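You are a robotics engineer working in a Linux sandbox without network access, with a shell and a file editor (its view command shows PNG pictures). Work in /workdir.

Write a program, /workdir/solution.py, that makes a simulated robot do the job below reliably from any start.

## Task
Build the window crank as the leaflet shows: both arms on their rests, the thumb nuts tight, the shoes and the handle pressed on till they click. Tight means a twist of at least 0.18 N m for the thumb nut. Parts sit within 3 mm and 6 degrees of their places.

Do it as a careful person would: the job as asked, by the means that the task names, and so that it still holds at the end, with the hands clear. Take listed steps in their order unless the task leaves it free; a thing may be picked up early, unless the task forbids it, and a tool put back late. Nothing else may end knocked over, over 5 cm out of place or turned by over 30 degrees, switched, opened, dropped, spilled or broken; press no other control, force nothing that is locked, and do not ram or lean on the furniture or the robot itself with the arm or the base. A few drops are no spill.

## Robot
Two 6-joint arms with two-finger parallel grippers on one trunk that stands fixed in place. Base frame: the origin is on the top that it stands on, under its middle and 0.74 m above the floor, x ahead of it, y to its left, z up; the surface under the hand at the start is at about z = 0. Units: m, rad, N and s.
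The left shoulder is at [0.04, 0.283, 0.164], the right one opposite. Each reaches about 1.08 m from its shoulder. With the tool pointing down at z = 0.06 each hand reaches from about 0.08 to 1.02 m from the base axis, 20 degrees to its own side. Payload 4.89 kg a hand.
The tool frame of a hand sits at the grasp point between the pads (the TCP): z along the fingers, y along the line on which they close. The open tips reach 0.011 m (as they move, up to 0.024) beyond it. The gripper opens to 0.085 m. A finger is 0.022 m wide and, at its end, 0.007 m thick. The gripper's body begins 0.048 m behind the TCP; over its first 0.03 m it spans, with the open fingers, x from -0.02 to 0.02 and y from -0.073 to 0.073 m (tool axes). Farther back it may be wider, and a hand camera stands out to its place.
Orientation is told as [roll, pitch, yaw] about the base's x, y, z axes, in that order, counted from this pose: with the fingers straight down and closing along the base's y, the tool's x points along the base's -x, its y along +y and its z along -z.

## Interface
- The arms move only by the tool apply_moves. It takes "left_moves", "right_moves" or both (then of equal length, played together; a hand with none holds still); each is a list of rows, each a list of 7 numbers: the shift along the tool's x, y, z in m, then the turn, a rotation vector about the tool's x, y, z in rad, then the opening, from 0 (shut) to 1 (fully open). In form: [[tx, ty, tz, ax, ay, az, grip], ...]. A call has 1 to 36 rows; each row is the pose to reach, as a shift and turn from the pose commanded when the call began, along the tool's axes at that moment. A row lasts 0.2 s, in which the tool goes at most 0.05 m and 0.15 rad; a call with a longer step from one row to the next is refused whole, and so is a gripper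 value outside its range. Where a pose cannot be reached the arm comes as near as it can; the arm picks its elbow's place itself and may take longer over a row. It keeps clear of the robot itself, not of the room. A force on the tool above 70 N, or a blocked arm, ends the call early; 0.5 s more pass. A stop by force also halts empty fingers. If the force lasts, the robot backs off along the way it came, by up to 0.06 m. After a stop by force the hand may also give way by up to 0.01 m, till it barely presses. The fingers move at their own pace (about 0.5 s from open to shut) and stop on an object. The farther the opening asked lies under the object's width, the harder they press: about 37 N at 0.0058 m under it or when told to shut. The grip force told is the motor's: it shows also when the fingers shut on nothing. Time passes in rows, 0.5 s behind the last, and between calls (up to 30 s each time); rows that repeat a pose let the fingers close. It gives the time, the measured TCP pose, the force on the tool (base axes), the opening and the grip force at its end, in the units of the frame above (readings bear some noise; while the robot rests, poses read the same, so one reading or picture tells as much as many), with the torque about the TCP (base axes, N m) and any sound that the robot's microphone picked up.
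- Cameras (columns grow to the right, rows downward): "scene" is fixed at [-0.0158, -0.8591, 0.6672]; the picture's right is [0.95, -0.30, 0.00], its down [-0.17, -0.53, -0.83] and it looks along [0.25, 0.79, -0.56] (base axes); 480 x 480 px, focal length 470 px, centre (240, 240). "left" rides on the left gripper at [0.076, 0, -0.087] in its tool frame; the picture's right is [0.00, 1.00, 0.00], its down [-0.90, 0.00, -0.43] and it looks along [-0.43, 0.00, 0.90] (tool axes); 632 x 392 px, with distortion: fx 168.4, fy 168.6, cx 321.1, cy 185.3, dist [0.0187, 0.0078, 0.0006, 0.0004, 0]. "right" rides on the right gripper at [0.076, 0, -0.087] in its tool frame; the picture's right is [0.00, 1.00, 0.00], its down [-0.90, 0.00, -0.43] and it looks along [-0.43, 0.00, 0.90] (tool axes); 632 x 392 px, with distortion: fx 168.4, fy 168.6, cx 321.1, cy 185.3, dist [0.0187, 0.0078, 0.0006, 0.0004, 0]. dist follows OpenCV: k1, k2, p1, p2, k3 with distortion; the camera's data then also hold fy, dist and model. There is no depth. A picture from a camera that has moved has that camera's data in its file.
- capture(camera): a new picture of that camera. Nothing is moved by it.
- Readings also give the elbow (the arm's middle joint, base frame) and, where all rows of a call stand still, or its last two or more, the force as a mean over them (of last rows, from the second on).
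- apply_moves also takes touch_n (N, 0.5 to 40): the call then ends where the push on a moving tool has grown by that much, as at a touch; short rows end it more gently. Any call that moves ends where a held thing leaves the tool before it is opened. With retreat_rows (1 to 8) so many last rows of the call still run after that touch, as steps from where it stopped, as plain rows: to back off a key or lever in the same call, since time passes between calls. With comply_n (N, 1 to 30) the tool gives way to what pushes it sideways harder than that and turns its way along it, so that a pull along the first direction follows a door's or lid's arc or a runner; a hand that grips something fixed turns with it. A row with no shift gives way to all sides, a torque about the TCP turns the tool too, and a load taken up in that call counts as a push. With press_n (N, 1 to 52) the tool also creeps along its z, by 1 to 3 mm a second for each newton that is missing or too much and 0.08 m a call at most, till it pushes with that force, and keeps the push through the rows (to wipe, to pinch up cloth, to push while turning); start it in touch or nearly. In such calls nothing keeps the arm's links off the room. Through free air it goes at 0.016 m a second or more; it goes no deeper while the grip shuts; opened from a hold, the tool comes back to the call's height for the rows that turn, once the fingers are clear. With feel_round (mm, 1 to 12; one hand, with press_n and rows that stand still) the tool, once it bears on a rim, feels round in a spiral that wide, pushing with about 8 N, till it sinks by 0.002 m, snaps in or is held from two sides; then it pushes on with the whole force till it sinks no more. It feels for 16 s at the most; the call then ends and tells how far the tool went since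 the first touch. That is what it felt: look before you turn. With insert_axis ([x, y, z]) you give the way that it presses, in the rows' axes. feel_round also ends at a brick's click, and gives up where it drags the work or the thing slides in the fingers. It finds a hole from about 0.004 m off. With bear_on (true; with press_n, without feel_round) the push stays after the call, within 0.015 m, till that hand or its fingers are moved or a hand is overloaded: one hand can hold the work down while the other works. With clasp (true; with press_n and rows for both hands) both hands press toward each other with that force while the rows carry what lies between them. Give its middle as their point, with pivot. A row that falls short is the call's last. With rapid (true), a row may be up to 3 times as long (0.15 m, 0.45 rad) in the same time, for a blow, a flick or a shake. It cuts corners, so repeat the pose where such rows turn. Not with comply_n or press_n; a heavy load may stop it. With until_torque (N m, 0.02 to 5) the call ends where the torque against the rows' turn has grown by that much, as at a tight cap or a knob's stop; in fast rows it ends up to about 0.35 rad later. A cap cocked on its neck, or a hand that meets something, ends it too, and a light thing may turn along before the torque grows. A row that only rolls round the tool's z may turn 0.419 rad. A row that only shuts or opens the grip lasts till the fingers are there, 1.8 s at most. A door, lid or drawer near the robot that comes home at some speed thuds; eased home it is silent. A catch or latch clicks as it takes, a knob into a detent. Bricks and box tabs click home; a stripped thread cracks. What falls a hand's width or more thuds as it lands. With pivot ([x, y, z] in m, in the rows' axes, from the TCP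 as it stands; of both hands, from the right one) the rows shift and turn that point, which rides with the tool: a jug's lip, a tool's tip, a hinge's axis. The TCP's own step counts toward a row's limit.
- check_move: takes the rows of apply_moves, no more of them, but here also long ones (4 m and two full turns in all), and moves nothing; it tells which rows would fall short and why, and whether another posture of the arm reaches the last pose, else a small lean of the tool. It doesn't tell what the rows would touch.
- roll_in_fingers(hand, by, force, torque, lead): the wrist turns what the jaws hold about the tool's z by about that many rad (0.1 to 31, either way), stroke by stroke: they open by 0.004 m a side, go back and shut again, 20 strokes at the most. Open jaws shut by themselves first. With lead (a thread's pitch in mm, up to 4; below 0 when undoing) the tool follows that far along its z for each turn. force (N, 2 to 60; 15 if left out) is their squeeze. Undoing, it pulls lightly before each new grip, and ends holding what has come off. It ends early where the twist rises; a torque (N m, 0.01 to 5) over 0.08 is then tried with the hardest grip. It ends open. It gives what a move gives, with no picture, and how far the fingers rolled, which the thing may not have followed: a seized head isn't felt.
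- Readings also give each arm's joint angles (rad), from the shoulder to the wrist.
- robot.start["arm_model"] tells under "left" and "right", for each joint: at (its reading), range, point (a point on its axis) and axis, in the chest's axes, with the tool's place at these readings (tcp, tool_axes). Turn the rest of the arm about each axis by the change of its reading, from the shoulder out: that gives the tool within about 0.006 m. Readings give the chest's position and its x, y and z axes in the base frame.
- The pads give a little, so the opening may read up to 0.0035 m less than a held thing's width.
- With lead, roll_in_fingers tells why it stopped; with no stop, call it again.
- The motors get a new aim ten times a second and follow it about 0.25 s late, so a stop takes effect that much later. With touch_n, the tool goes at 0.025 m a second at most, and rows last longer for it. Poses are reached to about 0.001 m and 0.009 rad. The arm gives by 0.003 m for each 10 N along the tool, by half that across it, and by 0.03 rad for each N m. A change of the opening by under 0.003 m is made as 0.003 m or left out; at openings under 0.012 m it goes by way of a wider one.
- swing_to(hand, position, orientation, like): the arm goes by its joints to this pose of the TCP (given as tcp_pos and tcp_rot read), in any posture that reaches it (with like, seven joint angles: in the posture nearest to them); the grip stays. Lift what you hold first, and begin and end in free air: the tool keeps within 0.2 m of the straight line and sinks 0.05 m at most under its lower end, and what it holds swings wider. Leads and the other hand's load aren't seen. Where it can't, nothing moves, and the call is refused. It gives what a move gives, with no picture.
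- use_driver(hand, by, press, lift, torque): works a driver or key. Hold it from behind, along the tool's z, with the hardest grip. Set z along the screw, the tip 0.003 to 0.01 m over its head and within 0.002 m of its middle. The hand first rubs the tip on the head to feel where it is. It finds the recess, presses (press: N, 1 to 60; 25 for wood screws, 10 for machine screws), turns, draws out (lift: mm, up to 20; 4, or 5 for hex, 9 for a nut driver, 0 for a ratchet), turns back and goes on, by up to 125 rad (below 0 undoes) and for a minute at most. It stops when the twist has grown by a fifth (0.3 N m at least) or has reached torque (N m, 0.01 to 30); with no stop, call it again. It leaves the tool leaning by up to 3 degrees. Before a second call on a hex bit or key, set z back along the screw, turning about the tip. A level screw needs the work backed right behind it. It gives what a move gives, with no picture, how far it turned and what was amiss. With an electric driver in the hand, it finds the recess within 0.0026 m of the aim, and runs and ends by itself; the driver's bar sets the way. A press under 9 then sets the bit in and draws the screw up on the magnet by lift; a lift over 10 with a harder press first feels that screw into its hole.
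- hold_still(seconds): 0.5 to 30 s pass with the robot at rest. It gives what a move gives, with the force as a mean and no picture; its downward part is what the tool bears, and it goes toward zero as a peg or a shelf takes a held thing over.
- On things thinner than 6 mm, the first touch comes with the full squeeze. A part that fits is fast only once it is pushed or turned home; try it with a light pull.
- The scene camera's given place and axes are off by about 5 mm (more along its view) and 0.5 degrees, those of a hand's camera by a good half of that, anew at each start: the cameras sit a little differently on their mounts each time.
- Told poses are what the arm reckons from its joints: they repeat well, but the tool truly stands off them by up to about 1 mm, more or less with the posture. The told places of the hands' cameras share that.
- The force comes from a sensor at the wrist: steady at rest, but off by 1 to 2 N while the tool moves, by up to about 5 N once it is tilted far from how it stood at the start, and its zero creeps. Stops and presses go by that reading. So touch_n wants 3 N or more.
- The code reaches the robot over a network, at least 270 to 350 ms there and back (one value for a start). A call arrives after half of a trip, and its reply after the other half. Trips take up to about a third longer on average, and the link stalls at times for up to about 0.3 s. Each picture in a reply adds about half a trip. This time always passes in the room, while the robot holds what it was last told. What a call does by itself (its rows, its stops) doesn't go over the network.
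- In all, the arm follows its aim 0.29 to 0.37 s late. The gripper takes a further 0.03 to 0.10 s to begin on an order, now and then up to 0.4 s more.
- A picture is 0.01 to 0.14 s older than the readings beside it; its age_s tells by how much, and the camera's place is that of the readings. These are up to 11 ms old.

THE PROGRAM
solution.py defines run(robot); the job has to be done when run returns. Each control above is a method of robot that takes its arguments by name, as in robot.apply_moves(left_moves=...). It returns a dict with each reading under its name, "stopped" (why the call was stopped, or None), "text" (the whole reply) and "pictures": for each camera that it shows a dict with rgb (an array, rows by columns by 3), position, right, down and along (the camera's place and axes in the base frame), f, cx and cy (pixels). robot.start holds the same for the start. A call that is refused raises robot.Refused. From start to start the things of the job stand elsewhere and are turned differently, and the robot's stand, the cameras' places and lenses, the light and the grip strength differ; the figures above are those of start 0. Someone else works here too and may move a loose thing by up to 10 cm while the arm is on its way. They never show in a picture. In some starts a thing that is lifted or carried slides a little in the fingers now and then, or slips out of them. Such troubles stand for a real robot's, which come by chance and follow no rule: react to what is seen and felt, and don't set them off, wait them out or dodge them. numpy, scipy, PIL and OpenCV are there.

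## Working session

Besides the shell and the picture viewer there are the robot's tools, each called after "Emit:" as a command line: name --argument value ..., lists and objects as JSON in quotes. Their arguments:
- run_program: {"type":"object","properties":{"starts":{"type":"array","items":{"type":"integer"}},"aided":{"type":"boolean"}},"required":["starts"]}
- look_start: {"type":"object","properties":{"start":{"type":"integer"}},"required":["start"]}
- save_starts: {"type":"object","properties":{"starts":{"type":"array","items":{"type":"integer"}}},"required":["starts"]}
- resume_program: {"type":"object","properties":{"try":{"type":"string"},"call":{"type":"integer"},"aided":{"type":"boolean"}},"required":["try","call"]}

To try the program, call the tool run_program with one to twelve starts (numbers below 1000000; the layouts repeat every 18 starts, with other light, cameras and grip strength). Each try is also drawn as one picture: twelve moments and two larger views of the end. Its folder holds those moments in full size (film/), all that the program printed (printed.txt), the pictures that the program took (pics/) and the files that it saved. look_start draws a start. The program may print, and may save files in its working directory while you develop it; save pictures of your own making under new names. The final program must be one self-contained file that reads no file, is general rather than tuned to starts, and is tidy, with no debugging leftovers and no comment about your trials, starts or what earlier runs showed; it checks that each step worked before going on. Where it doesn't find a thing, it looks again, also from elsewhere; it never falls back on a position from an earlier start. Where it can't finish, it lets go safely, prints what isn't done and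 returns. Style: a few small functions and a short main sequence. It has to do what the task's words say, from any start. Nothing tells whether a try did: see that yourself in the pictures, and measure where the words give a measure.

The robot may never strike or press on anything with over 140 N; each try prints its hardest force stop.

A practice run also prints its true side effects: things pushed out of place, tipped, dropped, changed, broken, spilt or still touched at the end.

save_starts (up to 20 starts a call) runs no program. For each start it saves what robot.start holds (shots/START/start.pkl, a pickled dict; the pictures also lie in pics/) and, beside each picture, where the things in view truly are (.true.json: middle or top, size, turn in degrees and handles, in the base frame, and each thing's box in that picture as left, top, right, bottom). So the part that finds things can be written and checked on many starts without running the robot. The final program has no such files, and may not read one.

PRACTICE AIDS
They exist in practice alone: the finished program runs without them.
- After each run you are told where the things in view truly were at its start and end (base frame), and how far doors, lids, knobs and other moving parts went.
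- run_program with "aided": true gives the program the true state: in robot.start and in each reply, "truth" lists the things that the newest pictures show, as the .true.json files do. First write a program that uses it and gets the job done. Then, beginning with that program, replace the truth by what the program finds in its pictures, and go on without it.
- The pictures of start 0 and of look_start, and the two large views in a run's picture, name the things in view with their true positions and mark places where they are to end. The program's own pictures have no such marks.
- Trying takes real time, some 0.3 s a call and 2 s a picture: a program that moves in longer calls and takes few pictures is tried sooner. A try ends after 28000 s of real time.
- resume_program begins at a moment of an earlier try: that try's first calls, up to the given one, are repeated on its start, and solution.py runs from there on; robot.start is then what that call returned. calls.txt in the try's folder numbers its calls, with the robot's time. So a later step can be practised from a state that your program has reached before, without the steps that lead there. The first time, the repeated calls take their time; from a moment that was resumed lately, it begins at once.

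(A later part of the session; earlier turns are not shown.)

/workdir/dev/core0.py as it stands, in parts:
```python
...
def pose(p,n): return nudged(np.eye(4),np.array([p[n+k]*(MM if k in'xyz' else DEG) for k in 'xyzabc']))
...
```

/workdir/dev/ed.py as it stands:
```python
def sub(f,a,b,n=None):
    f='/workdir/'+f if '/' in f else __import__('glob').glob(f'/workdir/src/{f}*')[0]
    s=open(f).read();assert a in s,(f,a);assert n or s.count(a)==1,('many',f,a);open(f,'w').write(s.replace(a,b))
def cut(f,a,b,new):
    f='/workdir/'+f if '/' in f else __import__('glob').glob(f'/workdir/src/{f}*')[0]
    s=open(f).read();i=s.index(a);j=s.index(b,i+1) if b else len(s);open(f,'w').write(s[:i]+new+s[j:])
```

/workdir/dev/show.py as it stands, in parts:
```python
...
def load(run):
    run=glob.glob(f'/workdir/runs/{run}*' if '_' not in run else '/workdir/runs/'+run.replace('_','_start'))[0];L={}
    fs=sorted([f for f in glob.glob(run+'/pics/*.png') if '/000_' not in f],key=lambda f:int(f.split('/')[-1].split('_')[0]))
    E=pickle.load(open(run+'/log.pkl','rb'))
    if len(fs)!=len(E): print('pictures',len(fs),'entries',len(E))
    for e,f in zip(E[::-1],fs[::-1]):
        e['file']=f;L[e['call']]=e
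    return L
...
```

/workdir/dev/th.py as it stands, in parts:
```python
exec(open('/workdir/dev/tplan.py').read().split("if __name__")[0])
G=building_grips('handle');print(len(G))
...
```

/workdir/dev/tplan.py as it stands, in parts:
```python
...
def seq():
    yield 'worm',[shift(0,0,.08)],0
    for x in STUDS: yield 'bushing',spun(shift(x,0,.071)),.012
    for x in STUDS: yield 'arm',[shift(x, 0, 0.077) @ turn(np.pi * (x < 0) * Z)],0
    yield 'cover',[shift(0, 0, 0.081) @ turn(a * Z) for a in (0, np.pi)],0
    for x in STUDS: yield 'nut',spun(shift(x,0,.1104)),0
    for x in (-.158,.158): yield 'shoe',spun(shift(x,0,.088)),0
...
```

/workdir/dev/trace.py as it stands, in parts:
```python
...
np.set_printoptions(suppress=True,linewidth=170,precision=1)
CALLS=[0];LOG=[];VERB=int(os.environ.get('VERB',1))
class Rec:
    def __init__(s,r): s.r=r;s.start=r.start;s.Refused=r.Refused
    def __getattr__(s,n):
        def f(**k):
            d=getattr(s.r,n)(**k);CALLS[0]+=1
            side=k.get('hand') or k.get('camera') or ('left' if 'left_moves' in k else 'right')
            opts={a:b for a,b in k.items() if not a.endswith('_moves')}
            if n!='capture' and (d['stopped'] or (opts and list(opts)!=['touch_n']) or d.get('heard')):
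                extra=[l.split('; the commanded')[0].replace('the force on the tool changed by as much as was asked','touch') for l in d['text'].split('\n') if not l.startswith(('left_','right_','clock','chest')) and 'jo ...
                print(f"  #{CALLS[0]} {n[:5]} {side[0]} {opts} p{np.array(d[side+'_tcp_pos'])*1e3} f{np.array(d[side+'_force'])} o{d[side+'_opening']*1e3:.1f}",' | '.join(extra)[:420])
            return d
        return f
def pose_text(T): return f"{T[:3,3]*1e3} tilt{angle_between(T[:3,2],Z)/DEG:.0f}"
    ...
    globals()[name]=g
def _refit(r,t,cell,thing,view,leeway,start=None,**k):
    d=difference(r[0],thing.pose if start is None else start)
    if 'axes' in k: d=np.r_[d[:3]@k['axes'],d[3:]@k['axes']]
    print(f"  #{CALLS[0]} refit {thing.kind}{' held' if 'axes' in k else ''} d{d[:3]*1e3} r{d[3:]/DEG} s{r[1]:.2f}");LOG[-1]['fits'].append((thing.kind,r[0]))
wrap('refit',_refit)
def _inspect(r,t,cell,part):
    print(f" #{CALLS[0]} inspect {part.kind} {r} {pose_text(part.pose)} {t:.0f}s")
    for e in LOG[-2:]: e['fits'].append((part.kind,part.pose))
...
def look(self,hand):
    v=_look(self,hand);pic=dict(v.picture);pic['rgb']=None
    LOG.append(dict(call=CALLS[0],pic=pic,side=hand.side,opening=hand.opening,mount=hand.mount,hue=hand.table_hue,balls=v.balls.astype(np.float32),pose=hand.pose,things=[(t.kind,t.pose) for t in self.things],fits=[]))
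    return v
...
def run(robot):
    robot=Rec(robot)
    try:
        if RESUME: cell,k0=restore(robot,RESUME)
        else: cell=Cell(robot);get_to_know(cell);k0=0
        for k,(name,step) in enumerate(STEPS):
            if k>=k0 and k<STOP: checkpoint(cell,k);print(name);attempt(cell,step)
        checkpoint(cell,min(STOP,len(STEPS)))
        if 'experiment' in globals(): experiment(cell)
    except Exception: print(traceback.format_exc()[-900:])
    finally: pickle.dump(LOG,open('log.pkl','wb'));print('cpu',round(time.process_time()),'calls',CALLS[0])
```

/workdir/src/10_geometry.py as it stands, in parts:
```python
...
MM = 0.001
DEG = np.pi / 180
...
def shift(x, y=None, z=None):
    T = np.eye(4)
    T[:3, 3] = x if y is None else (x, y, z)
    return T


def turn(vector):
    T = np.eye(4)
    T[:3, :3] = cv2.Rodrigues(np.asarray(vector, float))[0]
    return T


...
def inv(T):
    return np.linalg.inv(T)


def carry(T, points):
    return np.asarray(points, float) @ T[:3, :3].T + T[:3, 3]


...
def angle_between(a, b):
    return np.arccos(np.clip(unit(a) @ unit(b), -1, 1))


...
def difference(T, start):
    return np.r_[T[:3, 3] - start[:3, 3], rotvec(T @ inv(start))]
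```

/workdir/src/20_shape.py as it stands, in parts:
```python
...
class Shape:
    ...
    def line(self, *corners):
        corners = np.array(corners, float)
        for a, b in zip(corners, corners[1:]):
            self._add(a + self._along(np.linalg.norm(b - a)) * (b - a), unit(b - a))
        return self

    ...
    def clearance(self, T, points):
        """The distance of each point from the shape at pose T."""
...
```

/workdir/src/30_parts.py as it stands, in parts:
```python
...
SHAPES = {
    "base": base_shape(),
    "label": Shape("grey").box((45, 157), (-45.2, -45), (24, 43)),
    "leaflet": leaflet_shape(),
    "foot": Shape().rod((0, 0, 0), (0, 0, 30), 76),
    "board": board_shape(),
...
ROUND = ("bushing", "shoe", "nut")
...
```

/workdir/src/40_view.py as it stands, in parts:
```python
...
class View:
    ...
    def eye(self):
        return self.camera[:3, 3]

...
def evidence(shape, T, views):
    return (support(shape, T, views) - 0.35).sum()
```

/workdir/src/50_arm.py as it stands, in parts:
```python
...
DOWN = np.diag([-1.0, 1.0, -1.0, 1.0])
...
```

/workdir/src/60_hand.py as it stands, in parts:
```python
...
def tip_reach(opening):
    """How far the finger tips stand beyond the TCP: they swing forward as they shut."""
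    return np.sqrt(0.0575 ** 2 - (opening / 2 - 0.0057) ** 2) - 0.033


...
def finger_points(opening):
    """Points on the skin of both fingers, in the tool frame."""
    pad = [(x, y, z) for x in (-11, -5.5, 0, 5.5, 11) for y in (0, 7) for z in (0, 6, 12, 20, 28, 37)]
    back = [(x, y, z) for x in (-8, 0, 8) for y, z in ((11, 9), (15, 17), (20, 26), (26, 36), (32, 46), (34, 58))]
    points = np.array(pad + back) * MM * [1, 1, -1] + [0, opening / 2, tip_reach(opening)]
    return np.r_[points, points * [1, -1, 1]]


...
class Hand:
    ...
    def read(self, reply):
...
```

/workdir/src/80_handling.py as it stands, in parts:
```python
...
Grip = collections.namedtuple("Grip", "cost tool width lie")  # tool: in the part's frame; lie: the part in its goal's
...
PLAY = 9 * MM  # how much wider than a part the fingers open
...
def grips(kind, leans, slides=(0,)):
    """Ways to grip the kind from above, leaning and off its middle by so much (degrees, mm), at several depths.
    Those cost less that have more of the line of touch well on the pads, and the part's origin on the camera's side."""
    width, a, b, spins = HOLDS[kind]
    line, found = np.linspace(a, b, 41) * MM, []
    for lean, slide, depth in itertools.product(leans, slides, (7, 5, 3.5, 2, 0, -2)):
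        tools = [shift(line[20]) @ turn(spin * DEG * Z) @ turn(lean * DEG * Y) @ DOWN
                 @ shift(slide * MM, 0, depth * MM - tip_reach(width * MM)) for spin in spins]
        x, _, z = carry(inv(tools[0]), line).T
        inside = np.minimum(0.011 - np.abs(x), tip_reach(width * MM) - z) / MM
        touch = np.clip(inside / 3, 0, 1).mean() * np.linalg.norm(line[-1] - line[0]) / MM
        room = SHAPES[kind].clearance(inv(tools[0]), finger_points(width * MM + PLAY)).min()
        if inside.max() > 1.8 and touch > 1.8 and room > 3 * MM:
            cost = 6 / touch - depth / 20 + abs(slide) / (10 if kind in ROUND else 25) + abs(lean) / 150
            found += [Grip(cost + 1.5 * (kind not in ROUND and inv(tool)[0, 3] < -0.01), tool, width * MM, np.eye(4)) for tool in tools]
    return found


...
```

Emit:
run_program --starts '[36,43,39,41]' --aided true

```text
start 36: the program ran to its end; ended at 1556 s after 519 calls; force stops 1, the hardest at 79 N; side effects: none; picture: runs/022_start36/film.png
truly, at the start (base frame, m): crank operator base middle [0.333, -0.049, 0.056], turned -90.0 degrees; bushing middle [0.281, 0.162, 0.011], turned 177.0 degrees; gear arm middle [0.308, 0.315, 0.028], turned 177.0 degrees; bushing middle [0.318, 0.367, 0.011], turned -97.0 degrees; gear arm middle [0.303, 0.225, 0.028], turned 177.0 degrees; worm shaft middle [0.355, -0.285, 0.025], turned -90.0 degrees; gear cover middle [0.365, -0.437, 0.015], turned 161.0 degrees; thumb nut middle [0.265, -0.441, 0.009], turned 176.0 degrees; thumb nut middle [0.442, -0.339, 0.009], turned -85.0 degrees; crank handle middle [0.169, -0.335, 0.019], turned -21.0 degrees; leaflet middle [0.535, 0.03, 0.133], turned -89.0 degrees; worm parts board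 middle [0.28, -0.335, 0.013], turned -90.0 degrees; gear parts board middle [0.262, 0.272, 0.011], turned -93.0 degrees
truly, at the end (base frame, m): crank operator base middle [0.332, -0.049, 0.056], turned -90.0 degrees; gear arm middle [0.333, -0.137, 0.085], turned -90.0 degrees; worm shaft middle [0.318, -0.049, 0.08], turned -90.0 degrees; gear cover middle [0.333, -0.049, 0.092], turned -90.0 degrees; slide shoe middle [0.333, -0.205, 0.089], turned -162.0 degrees; thumb nut middle [0.332, -0.081, 0.109], turned -103.0 degrees; thumb nut middle [0.332, -0.018, 0.109], turned -63.0 degrees; crank handle middle [0.169, -0.338, 0.019], turned -21.0 degrees; worm parts board middle [0.28, -0.336, 0.013], turned -90.0 degrees
 not close on the handle
 #468 inspect handle True [ 192.4 -310.7   18.2] tilt0 2s
  plan handle 0s left cost0.6 lean0/15 goal[279.8 -48.1  80. ] tilt15
  #471 refit handle d[-0.1 -0.1  0. ] r[-0.   0.  -0.5] s0.51
  #473 apply l {'touch_n': 5} p[ 177.5 -310.9   48.1] f[1.1 0.8 1. ] o27.7 stops so far: 1, the hardest at 79 N | stopped in row 5 (left hand): touch
Trouble: the fingers did not close on the handle
 #481 inspect handle True [ 192.4 -311.3   18.5] tilt0 3s
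  plan handle 0s left cost0.6 lean0/15 goal[279.8 -48.1  80. ] tilt15
  #484 refit handle d[-0.5  0.1 -0.1] r[ 0.   0.  -0.1] s0.51
  #486 apply l {'touch_n': 5} p[ 178.2 -311.4   48. ] f[0.8 1.5 0.7] o28.5 stops so far: 1, the hardest at 79 N | stopped in row 5 (left hand): touch
Trouble: the fingers did not close on the handle
 #496 inspect handle True [ 192.1 -311.9   18.3] tilt0 3s
  plan handle 0s left cost0.6 lean0/15 goal[279.8 -48.1  80. ] tilt15
  #499 refit handle d[-0.2  0.5 -0.1] r[ 0.  -0.   0.1] s0.53
  #501 apply l {'touch_n': 5} p[ 177.5 -311.3   48. ] f[1.3 1.8 1.2] o27.3 stops so far: 1, the hardest at 79 N | stopped in row 5 (left hand): touch
Trouble: the fingers did not close on the handle
 #511 inspect handle True [ 192.2 -312.    18.3] tilt0 3s
  plan handle 0s left cost0.7 lean0/15 goal[279.8 -48.1  80. ] tilt15
  #514 refit handle d[-0.1  0.2 -0.1] r[ 0.   0.  -0.3] s0.52
  #516 apply l {'touch_n': 5} p[ 178.7 -312.2   48. ] f[0.6 0.8 0.9] o28.1 stops so far: 1, the hardest at 79 N | stopped in row 6 (left hand): touch
Trouble: the fingers did not close on the handle
andle", [hanging @ turn(roll * DEG * Y) for roll in (-60, 60, -75, 75)], 0.024)
                       ~~~~~^^^^^^^^^^^^^^^^^^^^^^^^^^^^^^^^^^^^^^^^^^^^^^^^^^^^^^^^^^^^^^^^^^^^^^^^^^^^^^^^^^^^^^^^
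  File "solution.py", line 1407, in bring
    hand, _, goal = fetch(cell, kind, [(0, cell.base.pose @ shift(drop * Z) @ seat) for seat in seats])
                    ~~~~~^^^^^^^^^^^^^^^^^^^^^^^^^^^^^^^^^^^^^^^^^^^^^^^^^^^^^^^^^^^^^^^^^^^^^^^^^^^^^^
  File "solution.py", line 1356, in fetch
    pick(cell, part, way.hand, way.grip)
    ~~~~^^^^^^^^^^^^^^^^^^^^^^^^^^^^^^^^
  File "solution.py", line 1556, in g
    t=time.process_time();r=f(*a,**k);after(r,time.process_time()-t,*a,**k);return r
                            ~^^^^^^^^
  File "solution.py", line 1302, in pick
    raise Trouble(f"the fingers did not close on the {part.kind}")
<run_path>.Trouble: the fingers did not close on the handle

cpu 109 calls 519

start 43: the program ran to its end; ended at 1512 s after 523 calls; force stops 0; side effects: none; picture: runs/022_start43/film.png
truly, at the start (base frame, m): crank operator base middle [0.351, -0.076, 0.056], turned -85.0 degrees; bushing middle [0.267, 0.157, 0.015], turned -8.0 degrees; gear arm middle [0.373, 0.27, 0.028], turned -180.0 degrees; bushing middle [0.182, 0.329, 0.006], turned -93.0 degrees; gear arm middle [0.373, 0.18, 0.028], turned -180.0 degrees; worm shaft middle [0.405, -0.335, 0.025], turned -90.0 degrees; gear cover middle [0.305, -0.385, 0.018], turned -90.0 degrees; slide shoe middle [0.222, 0.23, 0.016], turned 46.0 degrees; thumb nut middle [0.491, -0.347, 0.009], turned -131.0 degrees; slide shoe middle [0.16, 0.195, 0.007], turned 146.0 degrees; thumb nut middle [0.207, -0.274, 0.013], turned 9.0 degrees; crank handle middle [0.219, -0.385, 0.019], turned -20.0 degrees; leaflet middle [0.588, -0.062, 0.133], turned -90.0 degrees; gear parts board middle [0.33, 0.225, 0.011], turned -90.0 degrees; worm parts board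 middle [0.33, -0.385, 0.013], turned -90.0 degrees; faucet body middle [0.4, 0.59, 0.071], turned -90.0 degrees
truly, at the end (base frame, m): crank operator base middle [0.35, -0.075, 0.056], turned -85.0 degrees; gear cover middle [0.35, -0.075, 0.092], turned -87.0 degrees; slide shoe middle [0.339, 0.08, 0.089], turned 20.0 degrees; crank handle middle [0.219, -0.389, 0.019], turned -21.0 degrees; worm parts board middle [0.33, -0.385, 0.013], turned -90.0 degrees
  0.  -0.1] s0.50
  #468 apply l {'touch_n': 5} p[ 228.6 -359.2   48. ] f[0.5 0.4 1.2] o27.3 stopped in row 5 (left hand): touch
Trouble: the fingers did not close on the handle
 #476 inspect handle True [ 242.4 -359.2   18.3] tilt0 2s
  plan handle 0s left cost0.6 lean0/15 goal[298.1 -77.3  79.4] tilt15
  #479 refit handle d[ 0.2  0.1 -0. ] r[0.  0.  0.3] s0.49
  #481 apply l {'touch_n': 5} p[ 229.  -360.    47.9] f[ 1.  -0.4  1. ] o27.9 stopped in row 6 (left hand): touch
Trouble: the fingers did not close on the handle
 #489 inspect handle True [ 242.5 -359.6   18.3] tilt0 2s
  plan handle 0s left cost0.7 lean0/15 goal[298.1 -77.3  79.4] tilt15
  #492 refit handle d[ 0.2 -0.4  0.2] r[-0.   0.  -0.4] s0.48
  #494 apply l {'touch_n': 5} p[ 228.8 -360.3   48.1] f[1.  0.5 1.3] o27.6 stopped in row 6 (left hand): touch
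Trouble: the fingers did not close on the handle
 #502 inspect handle True [ 242.3 -360.1   18.3] tilt0 3s
  plan handle 0s left cost0.7 lean0/15 goal[298.1 -77.3  79.4] tilt15
  #505 refit handle d[ 0.4 -0.2  0.1] r[-0.   0.  -0.3] s0.46
  #507 apply l {'touch_n': 5} p[ 229.3 -360.9   48.1] f[ 0.5 -0.4  0.5] o27.6 stopped in row 6 (left hand): touch
Trouble: the fingers did not close on the handle
 #515 inspect handle True [ 242.6 -361.1   18.1] tilt0 2s
  plan handle 0s left cost0.6 lean0/15 goal[298.1 -77.3  79.4] tilt15
  #518 refit handle d[-0.1 -0.1  0.1] r[-0.   0.  -0.2] s0.48
  #520 apply l {'touch_n': 5} p[ 228.5 -361.1   48.2] f[0.5 0.  0.6] o27.6 stopped in row 5 (left hand): touch
Trouble: the fingers did not close on the handle
andle", [hanging @ turn(roll * DEG * Y) for roll in (-60, 60, -75, 75)], 0.024)
                       ~~~~~^^^^^^^^^^^^^^^^^^^^^^^^^^^^^^^^^^^^^^^^^^^^^^^^^^^^^^^^^^^^^^^^^^^^^^^^^^^^^^^^^^^^^^^^
  File "solution.py", line 1407, in bring
    hand, _, goal = fetch(cell, kind, [(0, cell.base.pose @ shift(drop * Z) @ seat) for seat in seats])
                    ~~~~~^^^^^^^^^^^^^^^^^^^^^^^^^^^^^^^^^^^^^^^^^^^^^^^^^^^^^^^^^^^^^^^^^^^^^^^^^^^^^^
  File "solution.py", line 1356, in fetch
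    pick(cell, part, way.hand, way.grip)
    ~~~~^^^^^^^^^^^^^^^^^^^^^^^^^^^^^^^^
  File "solution.py", line 1556, in g
    t=time.process_time();r=f(*a,**k);after(r,time.process_time()-t,*a,**k);return r
                            ~^^^^^^^^
  File "solution.py", line 1302, in pick
    raise Trouble(f"the fingers did not close on the {part.kind}")
<run_path>.Trouble: the fingers did not close on the handle

cpu 103 calls 523

start 39: the program ran to its end; ended at 1269 s after 419 calls; force stops 1, the hardest at 83 N; side effects: none; picture: runs/022_start39/film.png
truly, at the start (base frame, m): crank operator base middle [0.315, 0.111, 0.056], turned -122.0 degrees; bushing middle [0.324, 0.529, 0.006], turned 74.0 degrees; gear arm middle [0.366, 0.461, 0.028], turned 179.0 degrees; bushing middle [0.259, 0.418, 0.015], turned -108.0 degrees; gear arm middle [0.365, 0.371, 0.028], turned 179.0 degrees; worm shaft middle [0.405, -0.135, 0.025], turned -90.0 degrees; gear cover middle [0.305, -0.185, 0.018], turned -90.0 degrees; slide shoe middle [0.203, 0.528, 0.007], turned -123.0 degrees; thumb nut middle [0.272, -0.269, 0.018], turned 2.0 degrees; slide shoe middle [0.159, 0.332, 0.009], turned 88.0 degrees; thumb nut middle [0.424, -0.273, 0.018], turned -157.0 degrees; crank handle middle [0.219, -0.186, 0.019], turned -21.0 degrees; faucet body middle [0.4, 0.79, 0.071], turned -90.0 degrees; leaflet middle [0.593, 0.119, 0.133], turned -89.0 degrees; worm parts board middle [0.33, -0.185, 0.013], turned -90.0 degrees
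truly, at the end (base frame, m): crank operator base middle [0.316, 0.11, 0.056], turned -122.0 degrees; gear arm middle [0.27, 0.035, 0.085], turned -121.0 degrees; gear arm middle [0.362, 0.185, 0.085], turned 58.0 degrees; worm shaft middle [0.303, 0.118, 0.08], turned -122.0 degrees; gear cover middle [0.315, 0.109, 0.092], turned 58.0 degrees; slide shoe middle [0.234, -0.024, 0.089], turned -125.0 degrees; thumb nut middle [0.332, 0.137, 0.109], turned -8.0 degrees; slide shoe middle [0.398, 0.243, 0.089], turned 1.0 degrees; thumb nut middle [0.299, 0.083, 0.109], turned -140.0 degrees; crank handle middle [0.251, 0.147, 0.053], turned -122.0 degrees; leaflet middle [0.593, 0.119, 0.133], turned -89.0 degrees; gear parts board middle [0.322, 0.416, 0.011], turned -91.0 degrees; worm parts board middle [0.33, -0.185, 0.013], turned -90.0 degrees
lt0
  #333 refit shoe d[-1.  -0.6  0.3] r[0. 0. 0.] s0.57
  #337 refit shoe held d[-0.3 -0.9  0. ] r[-0. -0.  0.] s0.35
  #338 picked o17.6
  #340 refit base d[-0.1 -0.1  0.2] r[ 0.   0.  -0.1] s0.67
  #340 refit arm held d[ 0.   0.1 -0.2] r[-0.  -0.  -0.2] s0.55
  #346 apply r {'touch_n': 5} p[397.6 243.8 116.9] f[-0.8 -0.3  1.3] o17.6 stops so far: 1, the hardest at 83 N | stopped in row 12 (right hand): touch
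  #347 apply r {'press_n': 8, 'feel_round': 4, 'insert_axis': [0.023997696066354286, 0.008997286659895862, 0.99967152576047]} p[397.7 243.9 110. ] f[-0.4 -0.2  2.3] o17.6 the right tool went since the first touch: [0.0, -0.0001, -0.0068] | stops so far: 1, the hardest at 83 N | stopped in row 2 (right hand): it sank and bears again, or is held from two sides
   1.6:4   1.5:8   1.4:11  #351 apply r {} p[397.6 243.5 108.5] f[-3.5 -5.4 20.1] o17.6 heard: snap | stops so far: 1, the hardest at 83 N
   0.2:20
  #355 refit base d[-0.   0.   0.1] r[0. 0. 0.] s0.69
  #355 refit shoe held d[ 0.7 -0.1  1.6] r[ 0.1 -0.1 -0. ] s0.41
== step 9 at call 355
a shoe
 #359 inspect shoe True [201.5 529.4   6.4] tilt0 2s
  plan shoe 0s left cost0.8 lean15/15 goal[233.1 -24.4  89.2] tilt0
  #362 refit shoe d[ 0.6 -1.   0.2] r[-0.  0. -0.] s0.61
  #366 refit shoe held d[-0.2 -0.1 -0. ] r[ 0.1 -0.1 -0.2] s0.32
  #367 picked o17.6
  #371 refit base d[-0.1  1.1 -0. ] r[0.  0.  0.1] s0.57
  #371 refit arm held d[-0. -0. -0.] r[ 0.  -0.   0.4] s0.33
   0.6:2   0.3:5   0.2:10   -0.3:15  #382 apply l {} p[237.8 -18.2 110.2] f[-2.   1.5 27.1] o17.6 heard: snap | stops so far: 1, the hardest at 83 N
   -0.7:27
  #386 refit base d[ 0.1 -0.6  0.1] r[-0.   0.  -0.1] s0.52
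  #386 refit shoe held d[-0.7  0.2 -0.7] r[ 0.  -0.2 -0. ] s0.61
== step 10 at call 386
the handle
 #393 inspect handle True [ 242.6 -158.5   18.1] tilt0 2s
  plan handle 0s right cost0.6 lean0/15 goal[271.4 138.   80.1] tilt15
  #397 refit handle d[-1.1 -0.6  0.1] r[-0.   0.  -0.2] s0.54
  #401 refit handle held d[-0.5 -1.3 -0. ] r[0.3 0.2 0.4] s0.45
  #402 picked o18.3
  #404 refit base d[-0.3 -0.5 -0.2] r[-0.   0.   0.1] s0.44
  #404 refit worm held d[0.7 1.6 0.1] r[-0.2  0.  -0.3] s0.56
   1.3:1   1.0:6   0.9:9   -1.1:14  #415 apply r {} p[270.5 130.6  99.2] f[-12.8   8.5   3.4] o18.3 heard: snap | stops so far: 1, the hardest at 83 N
   -2.9:15
  #419 refit base d[ 0.5  0.4 -0.2] r[ 0.  -0.   0.1] s0.48
  #419 refit handle held d[-0.2 -1.2  0.1] r[ 0.4 -5.5 -0.4] s0.59
== step 11 at call 419
cpu 82 calls 419

start 41: the program ran to its end; ended at 63 s after 21 calls; force stops 0; side effects: none; picture: runs/022_start41/film.png
truly, at the start (base frame, m): crank operator base middle [0.331, 0.011, 0.056], turned 77.0 degrees; bushing middle [0.365, 0.228, 0.011], turned 123.0 degrees; gear arm middle [0.373, 0.37, 0.028], turned -180.0 degrees; gear arm middle [0.373, 0.28, 0.028], turned -180.0 degrees; worm shaft middle [0.405, -0.235, 0.025], turned -90.0 degrees; gear cover middle [0.325, -0.342, 0.018], turned -110.0 degrees; slide shoe middle [0.211, 0.242, 0.016], turned -86.0 degrees; thumb nut middle [0.484, -0.365, 0.012], turned -178.0 degrees; slide shoe middle [0.202, 0.411, 0.016], turned 78.0 degrees; thumb nut middle [0.409, -0.281, 0.018], turned -147.0 degrees; crank handle middle [0.219, -0.286, 0.019], turned -21.0 degrees; leaflet middle [0.59, 0.02, 0.133], turned -90.0 degrees; gear parts board middle [0.33, 0.325, 0.011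], turned -90.0 degrees; faucet body middle [0.4, 0.69, 0.071], turned -90.0 degrees
truly, at the end (base frame, m): crank operator base middle [0.331, 0.011, 0.056], turned 77.0 degrees; bushing middle [0.365, 0.228, 0.011], turned 123.0 degrees; gear arm middle [0.373, 0.37, 0.028], turned -180.0 degrees; gear arm middle [0.373, 0.28, 0.028], turned -180.0 degrees; worm shaft middle [0.405, -0.235, 0.025], turned -90.0 degrees; gear cover middle [0.325, -0.342, 0.018], turned -110.0 degrees; slide shoe middle [0.211, 0.242, 0.016], turned -86.0 degrees; thumb nut middle [0.484, -0.365, 0.012], turned -178.0 degrees; thumb nut middle [0.409, -0.281, 0.018], turned -147.0 degrees; crank handle middle [0.219, -0.286, 0.019], turned -21.0 degrees; leaflet middle [0.59, 0.02, 0.133], turned -90.0 degrees; gear parts board middle [0.33, 0.325, 0.011], turned -90.0 degrees; worm parts board middle [0.33, -0.285, 0.013], turned -90.0 degrees
Traceback (most recent call last):
  File "solution.py", line 1595, in run
    else: cell=Cell(robot);get_to_know(cell);k0=0
                           ~~~~~~~~~~~^^^^^^
  File "solution.py", line 1101, in get_to_know
    face_crank_side(cell)
    ~~~~~~~~~~~~~~~^^^^^^
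  File "solution.py", line 1069, in face_crank_side
    raise Trouble("the crank side's label was not found")
<run_path>.Trouble: the crank side's label was not found

cpu 13 calls 21
```

```bash
cd /workdir && python3 - <<'E'
exec(open('dev/ed.py').read())
sub('dev/tplan.py','.071)),.012','.071)),.018')
sub('dev/trace.py','''            side=k.get(''','''            if n=='capture': TRUTH[0]=d.get('truth')
            side=k.get(''')
sub('dev/trace.py','CALLS=[0];','CALLS=[0];TRUTH=[None];')
sub('dev/trace.py','''fits=[]))''','''fits=[],truth=TRUTH[0]))''')
sub('dev/trace.py','''def _refit(''','''def off(kind,T,R=np.eye(3)):
    tr=TRUTH[0]
    if not tr: return ''
    while isinstance(tr,dict): tr=tr.get('things') or list(tr.values())[0]
    sk=SHAPES[kind].skin;m=carry(T,(sk.min(0)+sk.max(0))/2);c=[t for t in tr if kind in t['name'] and 'board' not in t['name']]
    if not c: return ''
    t=min(c,key=lambda t:np.linalg.norm(t['centre']-m));return f" ERR{(m-t['centre'])@R*1e3} t{t.get('tilt')}/{angle_between(T[:3,2],Z)/DEG:.0f}"
_ch=check_hold
def check_hold(cell,hand,view):
    tip=hand.pose@shift(0,0,.02);T0=hand.load.pose;t=time.process_time();_ch(cell,hand,view);T=hand.load.pose;d=difference(inv(tip)@T@inv(T0)@tip,np.eye(4));sh=hand.load.shape
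    print(f"  #{CALLS[0]} HOLD {hand.load.kind} x{hand.hold[0,3]*1e3:.0f} d{d[:3]*1e3} r{d[3:]/DEG} ev{evidence(sh,T0,[view]):.0f}>{evidence(sh,T,[view]):.0f}{off(hand.load.kind,T,tip[:3,:3])} {time.process_time()-t:.0f}s");LOG[-1]['fits'].append((hand.load.kind,T));LOG[-1]['still']=T0
def _refit(''')
sub('dev/trace.py','''s{r[1]:.2f}");''','''s{r[1]:.2f}{off(thing.kind,r[0],k.get('axes',np.eye(3)))}");''')
sub('dev/trace.py','''{pose_text(part.pose)} {t:.0f}s")''','''{pose_text(part.pose)} {t:.0f}s{off(part.kind,part.pose)}")''')
sub('dev/trace.py','''opts={a:b for a,b in k.items() if not a.endswith('_moves')}''','''opts={a:b for a,b in k.items() if not a.endswith('_moves') and a not in('insert_axis','hand','by','force','torque','lead')}''')
sub('dev/trace.py','''(d['stopped'] or (opts''','''(d['stopped'] or n[:4]=='roll' or (opts''')
sub('dev/trace.py','''not l.startswith(('left_','right_','clock','chest'))''','''not l.startswith(('left_','right_','clock','chest','truth','stops so far'))''')
sub('dev/trace.py','''    finally: pickle.dump(LOG,open('log.pkl','wb'));print('cpu',round(time.process_time()),'calls',CALLS[0])''','''    finally: pickle.dump(LOG,open('log.pkl','wb'));print('cpu',round(time.process_time()),'calls',CALLS[0]);OUT.close()''')
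sub('dev/trace.py','''class Rec:''','''OUT=open('trace.txt','w');_print=print
def print(*a,**k):
    _print(*a,**k,file=OUT,flush=True)
    if a and str(a[0]).startswith(('Trouble','cpu','Not','Done')): _print(*a,**k)
class Rec:''')
sub('dev/trace.py','''except Exception: print(traceback.format_exc()[-900:])''','''except Exception as e: print(traceback.format_exc()[-1500:]);_print('FAILED',repr(e),traceback.format_exc()[-500:]*(not isinstance(e,Trouble)))''')
cut('80','        tools = [shift(line[20])','    return found','''        place = turn(lean * DEG * Y) @ DOWN @ shift(slide * MM, 0, depth * MM - tip_reach(width * MM))
        for spin in spins:
            tool = shift(line[20]) @ turn(spin * DEG * Z) @ place
            if kind not in ROUND or spin == 0:
                x, _, z = carry(inv(tool), line).T
                inside = np.minimum(0.011 - np.abs(x), tip_reach(width * MM) - z) / MM
                touch = np.clip(inside / 3, 0, 1).mean() * np.linalg.norm(line[-1] - line[0]) / MM
                room = SHAPES[kind].clearance(inv(tool), finger_points(width * MM + PLAY)).min() / MM
            if inside.max() > 1.8 and touch > 1.8 and room > 3:
                cost = 6 / touch - depth / 20 + abs(slide) / (10 if kind in ROUND else 25) + abs(lean) / 150
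                found.append(Grip(cost + 1.5 * (kind not in ROUND and inv(tool)[0, 3] < -0.01), tool, width * MM, np.eye(4)))
''')
E
for s in 36 39; do grep -n -B6 -A6 -m1 "hardest" runs/022_start$s/printed.txt | cut -c1-330; echo; done; ./py dev/show.py 022_41 $(./py - <<'E'
__name__='x'
exec(open('/workdir/dev/show.py').read())
print(*[f'{c}:all' for c in sorted(load('022_41'))[-2:]])
E
)
```

```text
109- #296 inspect nut True [ 265.2 -441.    11.3] tilt0 2s
110-  plan nut 0s None
111-  plan nut 1s left cost0.8 lean15/15 goal[ 340.  -499.5   11.9] tilt0
112-  #299 refit nut d[-0.5 -0.7 -0.2] r[-0. -0. -0.] s0.65
113-  #303 refit nut held d[-0.7 -0.1  0. ] r[ 0.2 -0.  -0.8] s0.56
114-  #304 picked o25.7
115:  #309 apply l {} p[ 620.6 -171.1  360.7] f[-15.8   7.9  -3.3] o32.0 stops so far: 1, the hardest at 79 N | stopped in row 19 (left hand): the force on the tool passed its limit at 79 N (the readings are from after the stop)
116-Trouble: the left hand was stopped on its way: stopped in row 19 (left hand): the force on the tool passed its limit at 79 N (the readings are from after the stop); the commanded pose is now the measured one
117- #314 inspect nut True [ 339.3 -498.    11.7] tilt0 2s
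118-  plan nut 0s right cost0.3 lean0/0 goal[332.7 -81.1 111.9] tilt0
119-  #317 refit nut d[ 0.2  0.  -0.2] r[-0. -0. -0.] s0.67
120-  #321 refit nut held d[-0.5 -0.3  0. ] r[-0. -0. -0.] s0.52
121-  #322 picked o26.1

12-  #58 refit base d[ 0.  -0.5 -0.1] r[-0.  0. -0.] s0.58
13-   short -2.2
14-  #68 refit base d[-0.1  0.2  0.1] r[-0.  0. -0.] s0.56
15-  #68 refit worm held d[ 0.  -0.3 -1.6] r[-0.1 -0.   0.1] s0.49
16-== step 1 at call 68
17-a bushing
18:  #73 apply r {} p[662.5 309.2 352.1] f[-1.6  0.2  1.5] o82.7 stops so far: 1, the hardest at 83 N | stopped in row 21 (right hand): the force on the tool passed its limit at 83 N (the readings are from after the stop)
19-Trouble: the right hand was stopped on its way: stopped in row 21 (right hand): the force on the tool passed its limit at 83 N (the readings are from after the stop); the commanded pose is now the measured one
20- #77 inspect bushing True [259.  417.3  14.6] tilt180 2s
21-  plan bushing 1s right cost1.0 lean0/0 goal[332.3 137.8  89.2] tilt0
22-  #80 refit bushing d[ 0.1 -0.1 -0.2] r[ 0. -0. -0.] s0.73
23-  #84 refit bushing held d[-0.7 -0.4  0. ] r[ 0.1  0.  -0. ] s0.49
24-  #85 picked o22.0
```

View /tmp/a.png

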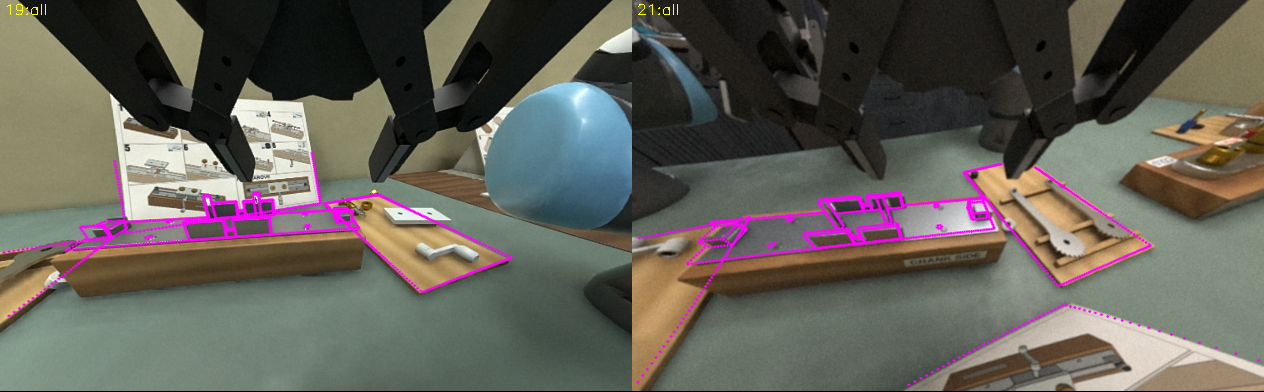

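```bash
cd /workdir; wc -l src/*.py dev/trace.py; cat mk; cat src/10_geometry.py src/20_shape.py src/30_parts.py
```

```text
   80 src/10_geometry.py
  114 src/20_shape.py
  103 src/30_parts.py
  185 src/40_view.py
  103 src/45_find.py
   89 src/50_arm.py
  129 src/60_hand.py
  193 src/70_cell.py
  169 src/75_scout.py
  203 src/80_handling.py
  168 src/90_job.py
   83 dev/trace.py
 1619 total
#!/bin/bash
# mk [resume-checkpoint] [stop] [experiment-file]
cd /workdir; cat src/*.py dev/trace.py > solution.py; echo "RESUME=${1:+'$1'}${1:-None}" | sed "s/'\(.*\)'.*/'\1'/" >> solution.py; echo "STOP=${2:-99}" >> solution.py; [ -n "$3" ] && cat $3 >> solution.py; python3 -m py_compile solution.py; tail -n 2 solution.py | cut -c1-100
import collections
import contextlib
import functools
import itertools

import cv2
import numpy as np
from scipy.spatial.transform import Rotation

MM = 0.001
DEG = np.pi / 180
X, Y, Z = np.eye(3)


# ---------------------------------------------------------------- frames (4 x 4 matrices)

def unit(v):
    return np.asarray(v, float) / np.linalg.norm(v)


def shift(x, y=None, z=None):
    T = np.eye(4)
    T[:3, 3] = x if y is None else (x, y, z)
    return T


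def turn(vector):
    T = np.eye(4)
    T[:3, :3] = cv2.Rodrigues(np.asarray(vector, float))[0]
    return T


def frame(origin, z, x):
    """The frame with this z axis whose x axis comes nearest to the given one."""
    z = unit(z)
    y = unit(np.cross(z, x))
    T = shift(origin)
    T[:3, :3] = np.array([np.cross(y, z), y, z]).T
    return T


def inv(T):
    return np.linalg.inv(T)


def carry(T, points):
    return np.asarray(points, float) @ T[:3, :3].T + T[:3, 3]


def rotvec(T):
    return Rotation.from_matrix(T[:3, :3]).as_rotvec()


def heading(angle):
    return np.array([np.cos(angle), np.sin(angle), 0.0])


def angle_between(a, b):
    return np.arccos(np.clip(unit(a) @ unit(b), -1, 1))


def square_to(v):
    return unit(np.cross(v, np.eye(3)[np.argmin(np.abs(v))]))


def distance(A, B):
    return np.linalg.norm(A[:3, 3] - B[:3, 3])


def nudged(T, step):
    """T shifted by step[:3] and turned about its origin by step[3:], both in the outer frame."""
    out = turn(step[3:]) @ T
    out[:3, 3] = T[:3, 3] + step[:3]
    return out


def difference(T, start):
    return np.r_[T[:3, 3] - start[:3, 3], rotvec(T @ inv(start))]


# ---------------------------------------------------------------- shapes

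Solid = collections.namedtuple("Solid", "place half round material")


class Shape:
    """A thing as boxes and rods, with points along the edges that a picture shows. Given in mm."""

    def __init__(self, material=None, spacing=1.5):
        self.material, self.spacing = material, spacing
        self.solids, self.rods = [], []
        self.points, self.tangents = np.zeros((2, 0, 3))

    def made_of(self, material):
        self.material = material
        return self

    def _along(self, length):
        n = max(2, round(length / self.spacing))
        return (np.arange(n)[:, None] + 0.5) / n

    def _add(self, points, tangents):
        self.points = np.r_[self.points, points * MM]
        self.tangents = np.r_[self.tangents, np.broadcast_to(tangents, points.shape)]
        return self

    def line(self, *corners):
        corners = np.array(corners, float)
        for a, b in zip(corners, corners[1:]):
            self._add(a + self._along(np.linalg.norm(b - a)) * (b - a), unit(b - a))
        return self

    def outline(self, x, y, z):
        return self.line((x, y, z), (x, -y, z), (-x, -y, z), (-x, y, z), (x, y, z))

    def ring(self, centre, axis, radius, start=0, sweep=360):
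        u = square_to(axis) if sweep == 360 else X
        v = np.cross(axis, u)
        a = (start + sweep * self._along(sweep * DEG * radius)) * DEG
        return self._add(centre + radius * (np.cos(a) * u + np.sin(a) * v), np.cos(a) * v - np.sin(a) * u)

    def box(self, xs, ys, zs, edges=False, place=np.eye(4)):
        low, high = np.sort(np.array([xs, ys, zs], float)).T
        self.solids.append(Solid(place @ shift((low + high) / 2 * MM), (high - low) / 2 * MM, False, self.material))
        for a, b in itertools.combinations(itertools.product(xs, ys, zs), 2):
            if edges and np.count_nonzero(np.subtract(a, b)) == 1:
                self.line(a, b)
        return self

    def rod(self, a, b, radius, rims=(True, True), sides=True):
        a, b = np.array(a, float), np.array(b, float)
        axis, length = unit(b - a), np.linalg.norm(b - a)
        self.solids.append(Solid(frame((a + b) / 2 * MM, axis, square_to(axis)),
                                 np.array([radius, radius, length / 2]) * MM, True, self.material))
        if sides:
            self.rods.append(((a + self._along(length) * (b - a)) * MM, axis, radius * MM))
        for end in itertools.compress((a, b), rims):
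            self.ring(end, axis, radius)
        return self

    def stacked(self):
        places, halves, rounds, _ = map(np.array, zip(*self.solids))
        return inv(places), halves[:, None], rounds[:, None]

    def skin(self):
        """Points on the corners and rims of all solids."""
        corners = np.array(list(itertools.product((-1, 0, 1), (-1, 0, 1), (-1, 1))))
        rims = corners / np.maximum(np.linalg.norm(corners[:, :2], axis=1, keepdims=True) * [1, 1, 0], 1)
        return np.concatenate([carry(s.place, (rims if s.round else corners) * s.half) for s in self.solids])

    def size(self):
        return np.linalg.norm(self.skin, axis=1).max()

    def local(self, T, points):
        """The points in the frame of each solid."""
        back = self.stacked[0] @ inv(T)
        return points @ back[:, :3, :3].transpose(0, 2, 1) + back[:, None, :3, 3]

    def edges(self, T, eye):
        """Points and tangents of all edges at pose T, with the rods' outlines as seen from eye."""
        eye = carry(inv(T), eye)
        points, tangents = [self.points], [self.tangents]
        for spine, axis, radius in self.rods:
            out = eye - spine[0] - (eye - spine[0]) @ axis * axis
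            c = min(radius / np.linalg.norm(out), 1.0)
            sideways = np.sqrt(1 - c * c) * np.cross(axis, unit(out))
            points += [spine + radius * (c * unit(out) + side * sideways) for side in (-1, 1)]
            tangents += [np.broadcast_to(axis, spine.shape)] * 2
        return carry(T, np.concatenate(points)), np.concatenate(tangents) @ T[:3, :3].T

    def hides(self, T, points, eye, margin=-0.15 * MM):
        """For each solid at pose T, which of the points it hides from eye."""
        _, halves, rounds = self.stacked
        halves = halves + margin
        start = self.local(T, points)
        way = self.local(T, eye[None]) - start + 1e-12
        a, b = (-halves - start) / way, (halves - start) / way
        enter, leave = np.maximum(np.minimum(a, b).max(2), 0), np.minimum(np.maximum(a, b).min(2), 1)
        start, way = start[..., :2], way[..., :2]
        nearest = np.clip(-(start * way).sum(2) / (way * way).sum(2), enter, leave)
        off_axis = np.linalg.norm(start + nearest[..., None] * way, axis=2)
        return (enter < leave) & (~rounds | (off_axis < halves[..., 0]))

    def clearance(self, T, points):
        """The distance of each point from the shape at pose T."""
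        _, halves, rounds = self.stacked
        x, y, z = np.abs(self.local(T, points)).transpose(2, 0, 1)
        offsets = np.stack([np.where(rounds, np.hypot(x, y), x), np.where(rounds, 0, y), z], -1)
        return np.linalg.norm(np.maximum(offsets - halves, 0), axis=2).min(0)


# ---------------------------------------------------------------- the things of the job

def base_shape():
    """x runs along the base, and the crank side is at -y."""
    s = Shape("wood", 3).box((-180, 180), (-45, 45), (0, 62))
    s.made_of("grey").box((-172.4, 172.4), (-30.6, 30.6), (62, 65)).outline(172.4, 30.6, 65)
    for k, j in itertools.product((-1, 1), repeat=2):
        s.box((k * 5.75, k * 49.9), (j * 25.9, j * 30.1), (65, 90.1), edges=True).ring((k * 100, j * 20, 67.7), Z, 3)
    for k in (-1, 1):
        s.box((-5.75, 5.75), (k * 25.9, k * 30.1), (65, 75), edges=True)
        s.rod((k * 31.5, 0, 65), (k * 31.5, 0, 111.7), 3.85, (True, False)).ring((k * 31.5, 0, 112.7), Z, 2.9)
        s.box((k * 146.5, k * 167.4), (-10.3, 11), (65, 77.3), edges=True)
        s.box((k * 146.5, k * 167.4), (-12.6, -10.3), (65, 83.2), edges=True)
    return s


def arm_shape():
    s = Shape("grey", 2).rod((0, 0, 0), (0, 0, 4), 22, (False, False), False).ring((0, 0, 4), Z, 4.1)
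    s.ring((0, 0, 4), Z, 22.2, 35, 45).ring((0, 0, 4), Z, 22.2, -80, 45).ring((126.9, 0, 4), Z, 8.2, -90, 180)
    for k in (-1, 1):
        s.line((20, k * 11.8, 4), (35.3, k * 8.2, 4), (126.9, k * 8.2, 4))
    s.box((20, 133), (-8, 8), (0, 4))
    return s.rod((126.5, 0, 4), (126.5, 0, 14), 3.5, (False, False), False)


def worm_shape():
    s = Shape("brass").rod((0, -24.7, 0), (0, 24.7, 0), 7.8).made_of("grey")
    return s.rod((0, 24.7, 0), (0, 35.6, 0), 5, (False, True)).rod((0, -24.7, 0), (0, -66, 0), 4.6, (False, True))


def handle_shape():
    """The socket's mouth is at the origin and faces +y; the arm runs along x."""
    s = Shape("grey").rod((0, 0, 0), (0, -22, 0), 9.35).ring((0, 0, 0), Y, 5.5)
    s.box((9.35, 57.5), (-21.3, -15.2), (-4.6, 4.6), edges=True)
    return s.rod((53, -25, 0), (53, -43, 0), 9.45, (False, False)).rod((53, -43, 0), (53, -46.2, 0), 6.8, (False, True), False)


def cover_shape():
    s = Shape("grey", 2).box((-56.1, 56.1), (-29.1, 29.1), (10, 18), edges=True)
    for k in (-1, 1):
        s.rod((k * 31.5, 0, 0), (k * 31.5, 0, 10), 9, (False, False), False).ring((k * 31.5, 0, 18), Z, 4.5)
    return s


def board_shape(*blocks):
    s = Shape("wood", 4).box((-90, 90), (-145, 145), (0, 9)).outline(90, 145, 9)
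    for xs, y, top in blocks:
        s.box(xs, (y - 4, y + 4), (9, top))
    return s


def leaflet_shape():
    """Its foot lies along x, and it leans back towards +y."""
    s = Shape("grey", 6).box((-210, 210), (0, 172), (0, 297), place=turn(-27 * DEG * X))
    return s.line((-210, 67, 132), (-210, 0, 0), (210, 0, 0), (210, 67, 132))


def bored(shape, radius, *heights):
    for z in heights:
        shape.ring((0, 0, z), Z, radius)
    return shape


SHAPES = {
    "base": base_shape(),
    "label": Shape("grey").box((45, 157), (-45.2, -45), (24, 43)),
    "leaflet": leaflet_shape(),
    "foot": Shape().rod((0, 0, 0), (0, 0, 30), 76),
    "board": board_shape(),
    "gear board": board_shape(*[((-79, 79), y, 21) for y in (-15, 83, 121)]),
    "worm board": board_shape(*[((-62, -38), y, 26) for y in (61, 119)]),
    "worm": worm_shape(),
    "arm": arm_shape(),
    "cover": cover_shape(),
    "handle": handle_shape(),
    "bushing": bored(Shape("white", 1).rod((0, 0, -6), (0, 0, 6), 10.75), 4.55, -6, 6),
    "shoe": bored(Shape("black", 1).rod((0, 0, -7), (0, 0, 5.5), 8.8, (True, False)).rod((0, 0, 5.5), (0, 0, 6.5), 8.1, (False, True), False),
                  4.6, -7),
    "nut": bored(Shape("brass", 1).rod((0, 0, -5.2), (0, 0, 5.2), 12.8).rod((0, 0, -11.4), (0, 0, -5.2), 6.6, (True, False)),
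                 4.15, -11.4, 5.5),
}
STOCK = {"cover": 1, "arm": 2, "worm": 1, "handle": 1, "nut": 2, "bushing": 2, "shoe": 2}
ROUND = ("bushing", "shoe", "nut")


class Thing:
    """Something on the bench. A part that has been built in has a seat: its pose in the base's frame."""

    def __init__(self, kind, pose):
        self.kind, self.pose, self.seat = kind, pose, None
        self.shape = SHAPES[kind]

    @property
    def middle(self):
        return carry(self.pose, middle_of(self.kind))


@functools.cache
def middle_of(kind):
    skin = SHAPES[kind].skin
    return np.zeros(3) if kind in ROUND else (skin.min(0) + skin.max(0)) / 2
```

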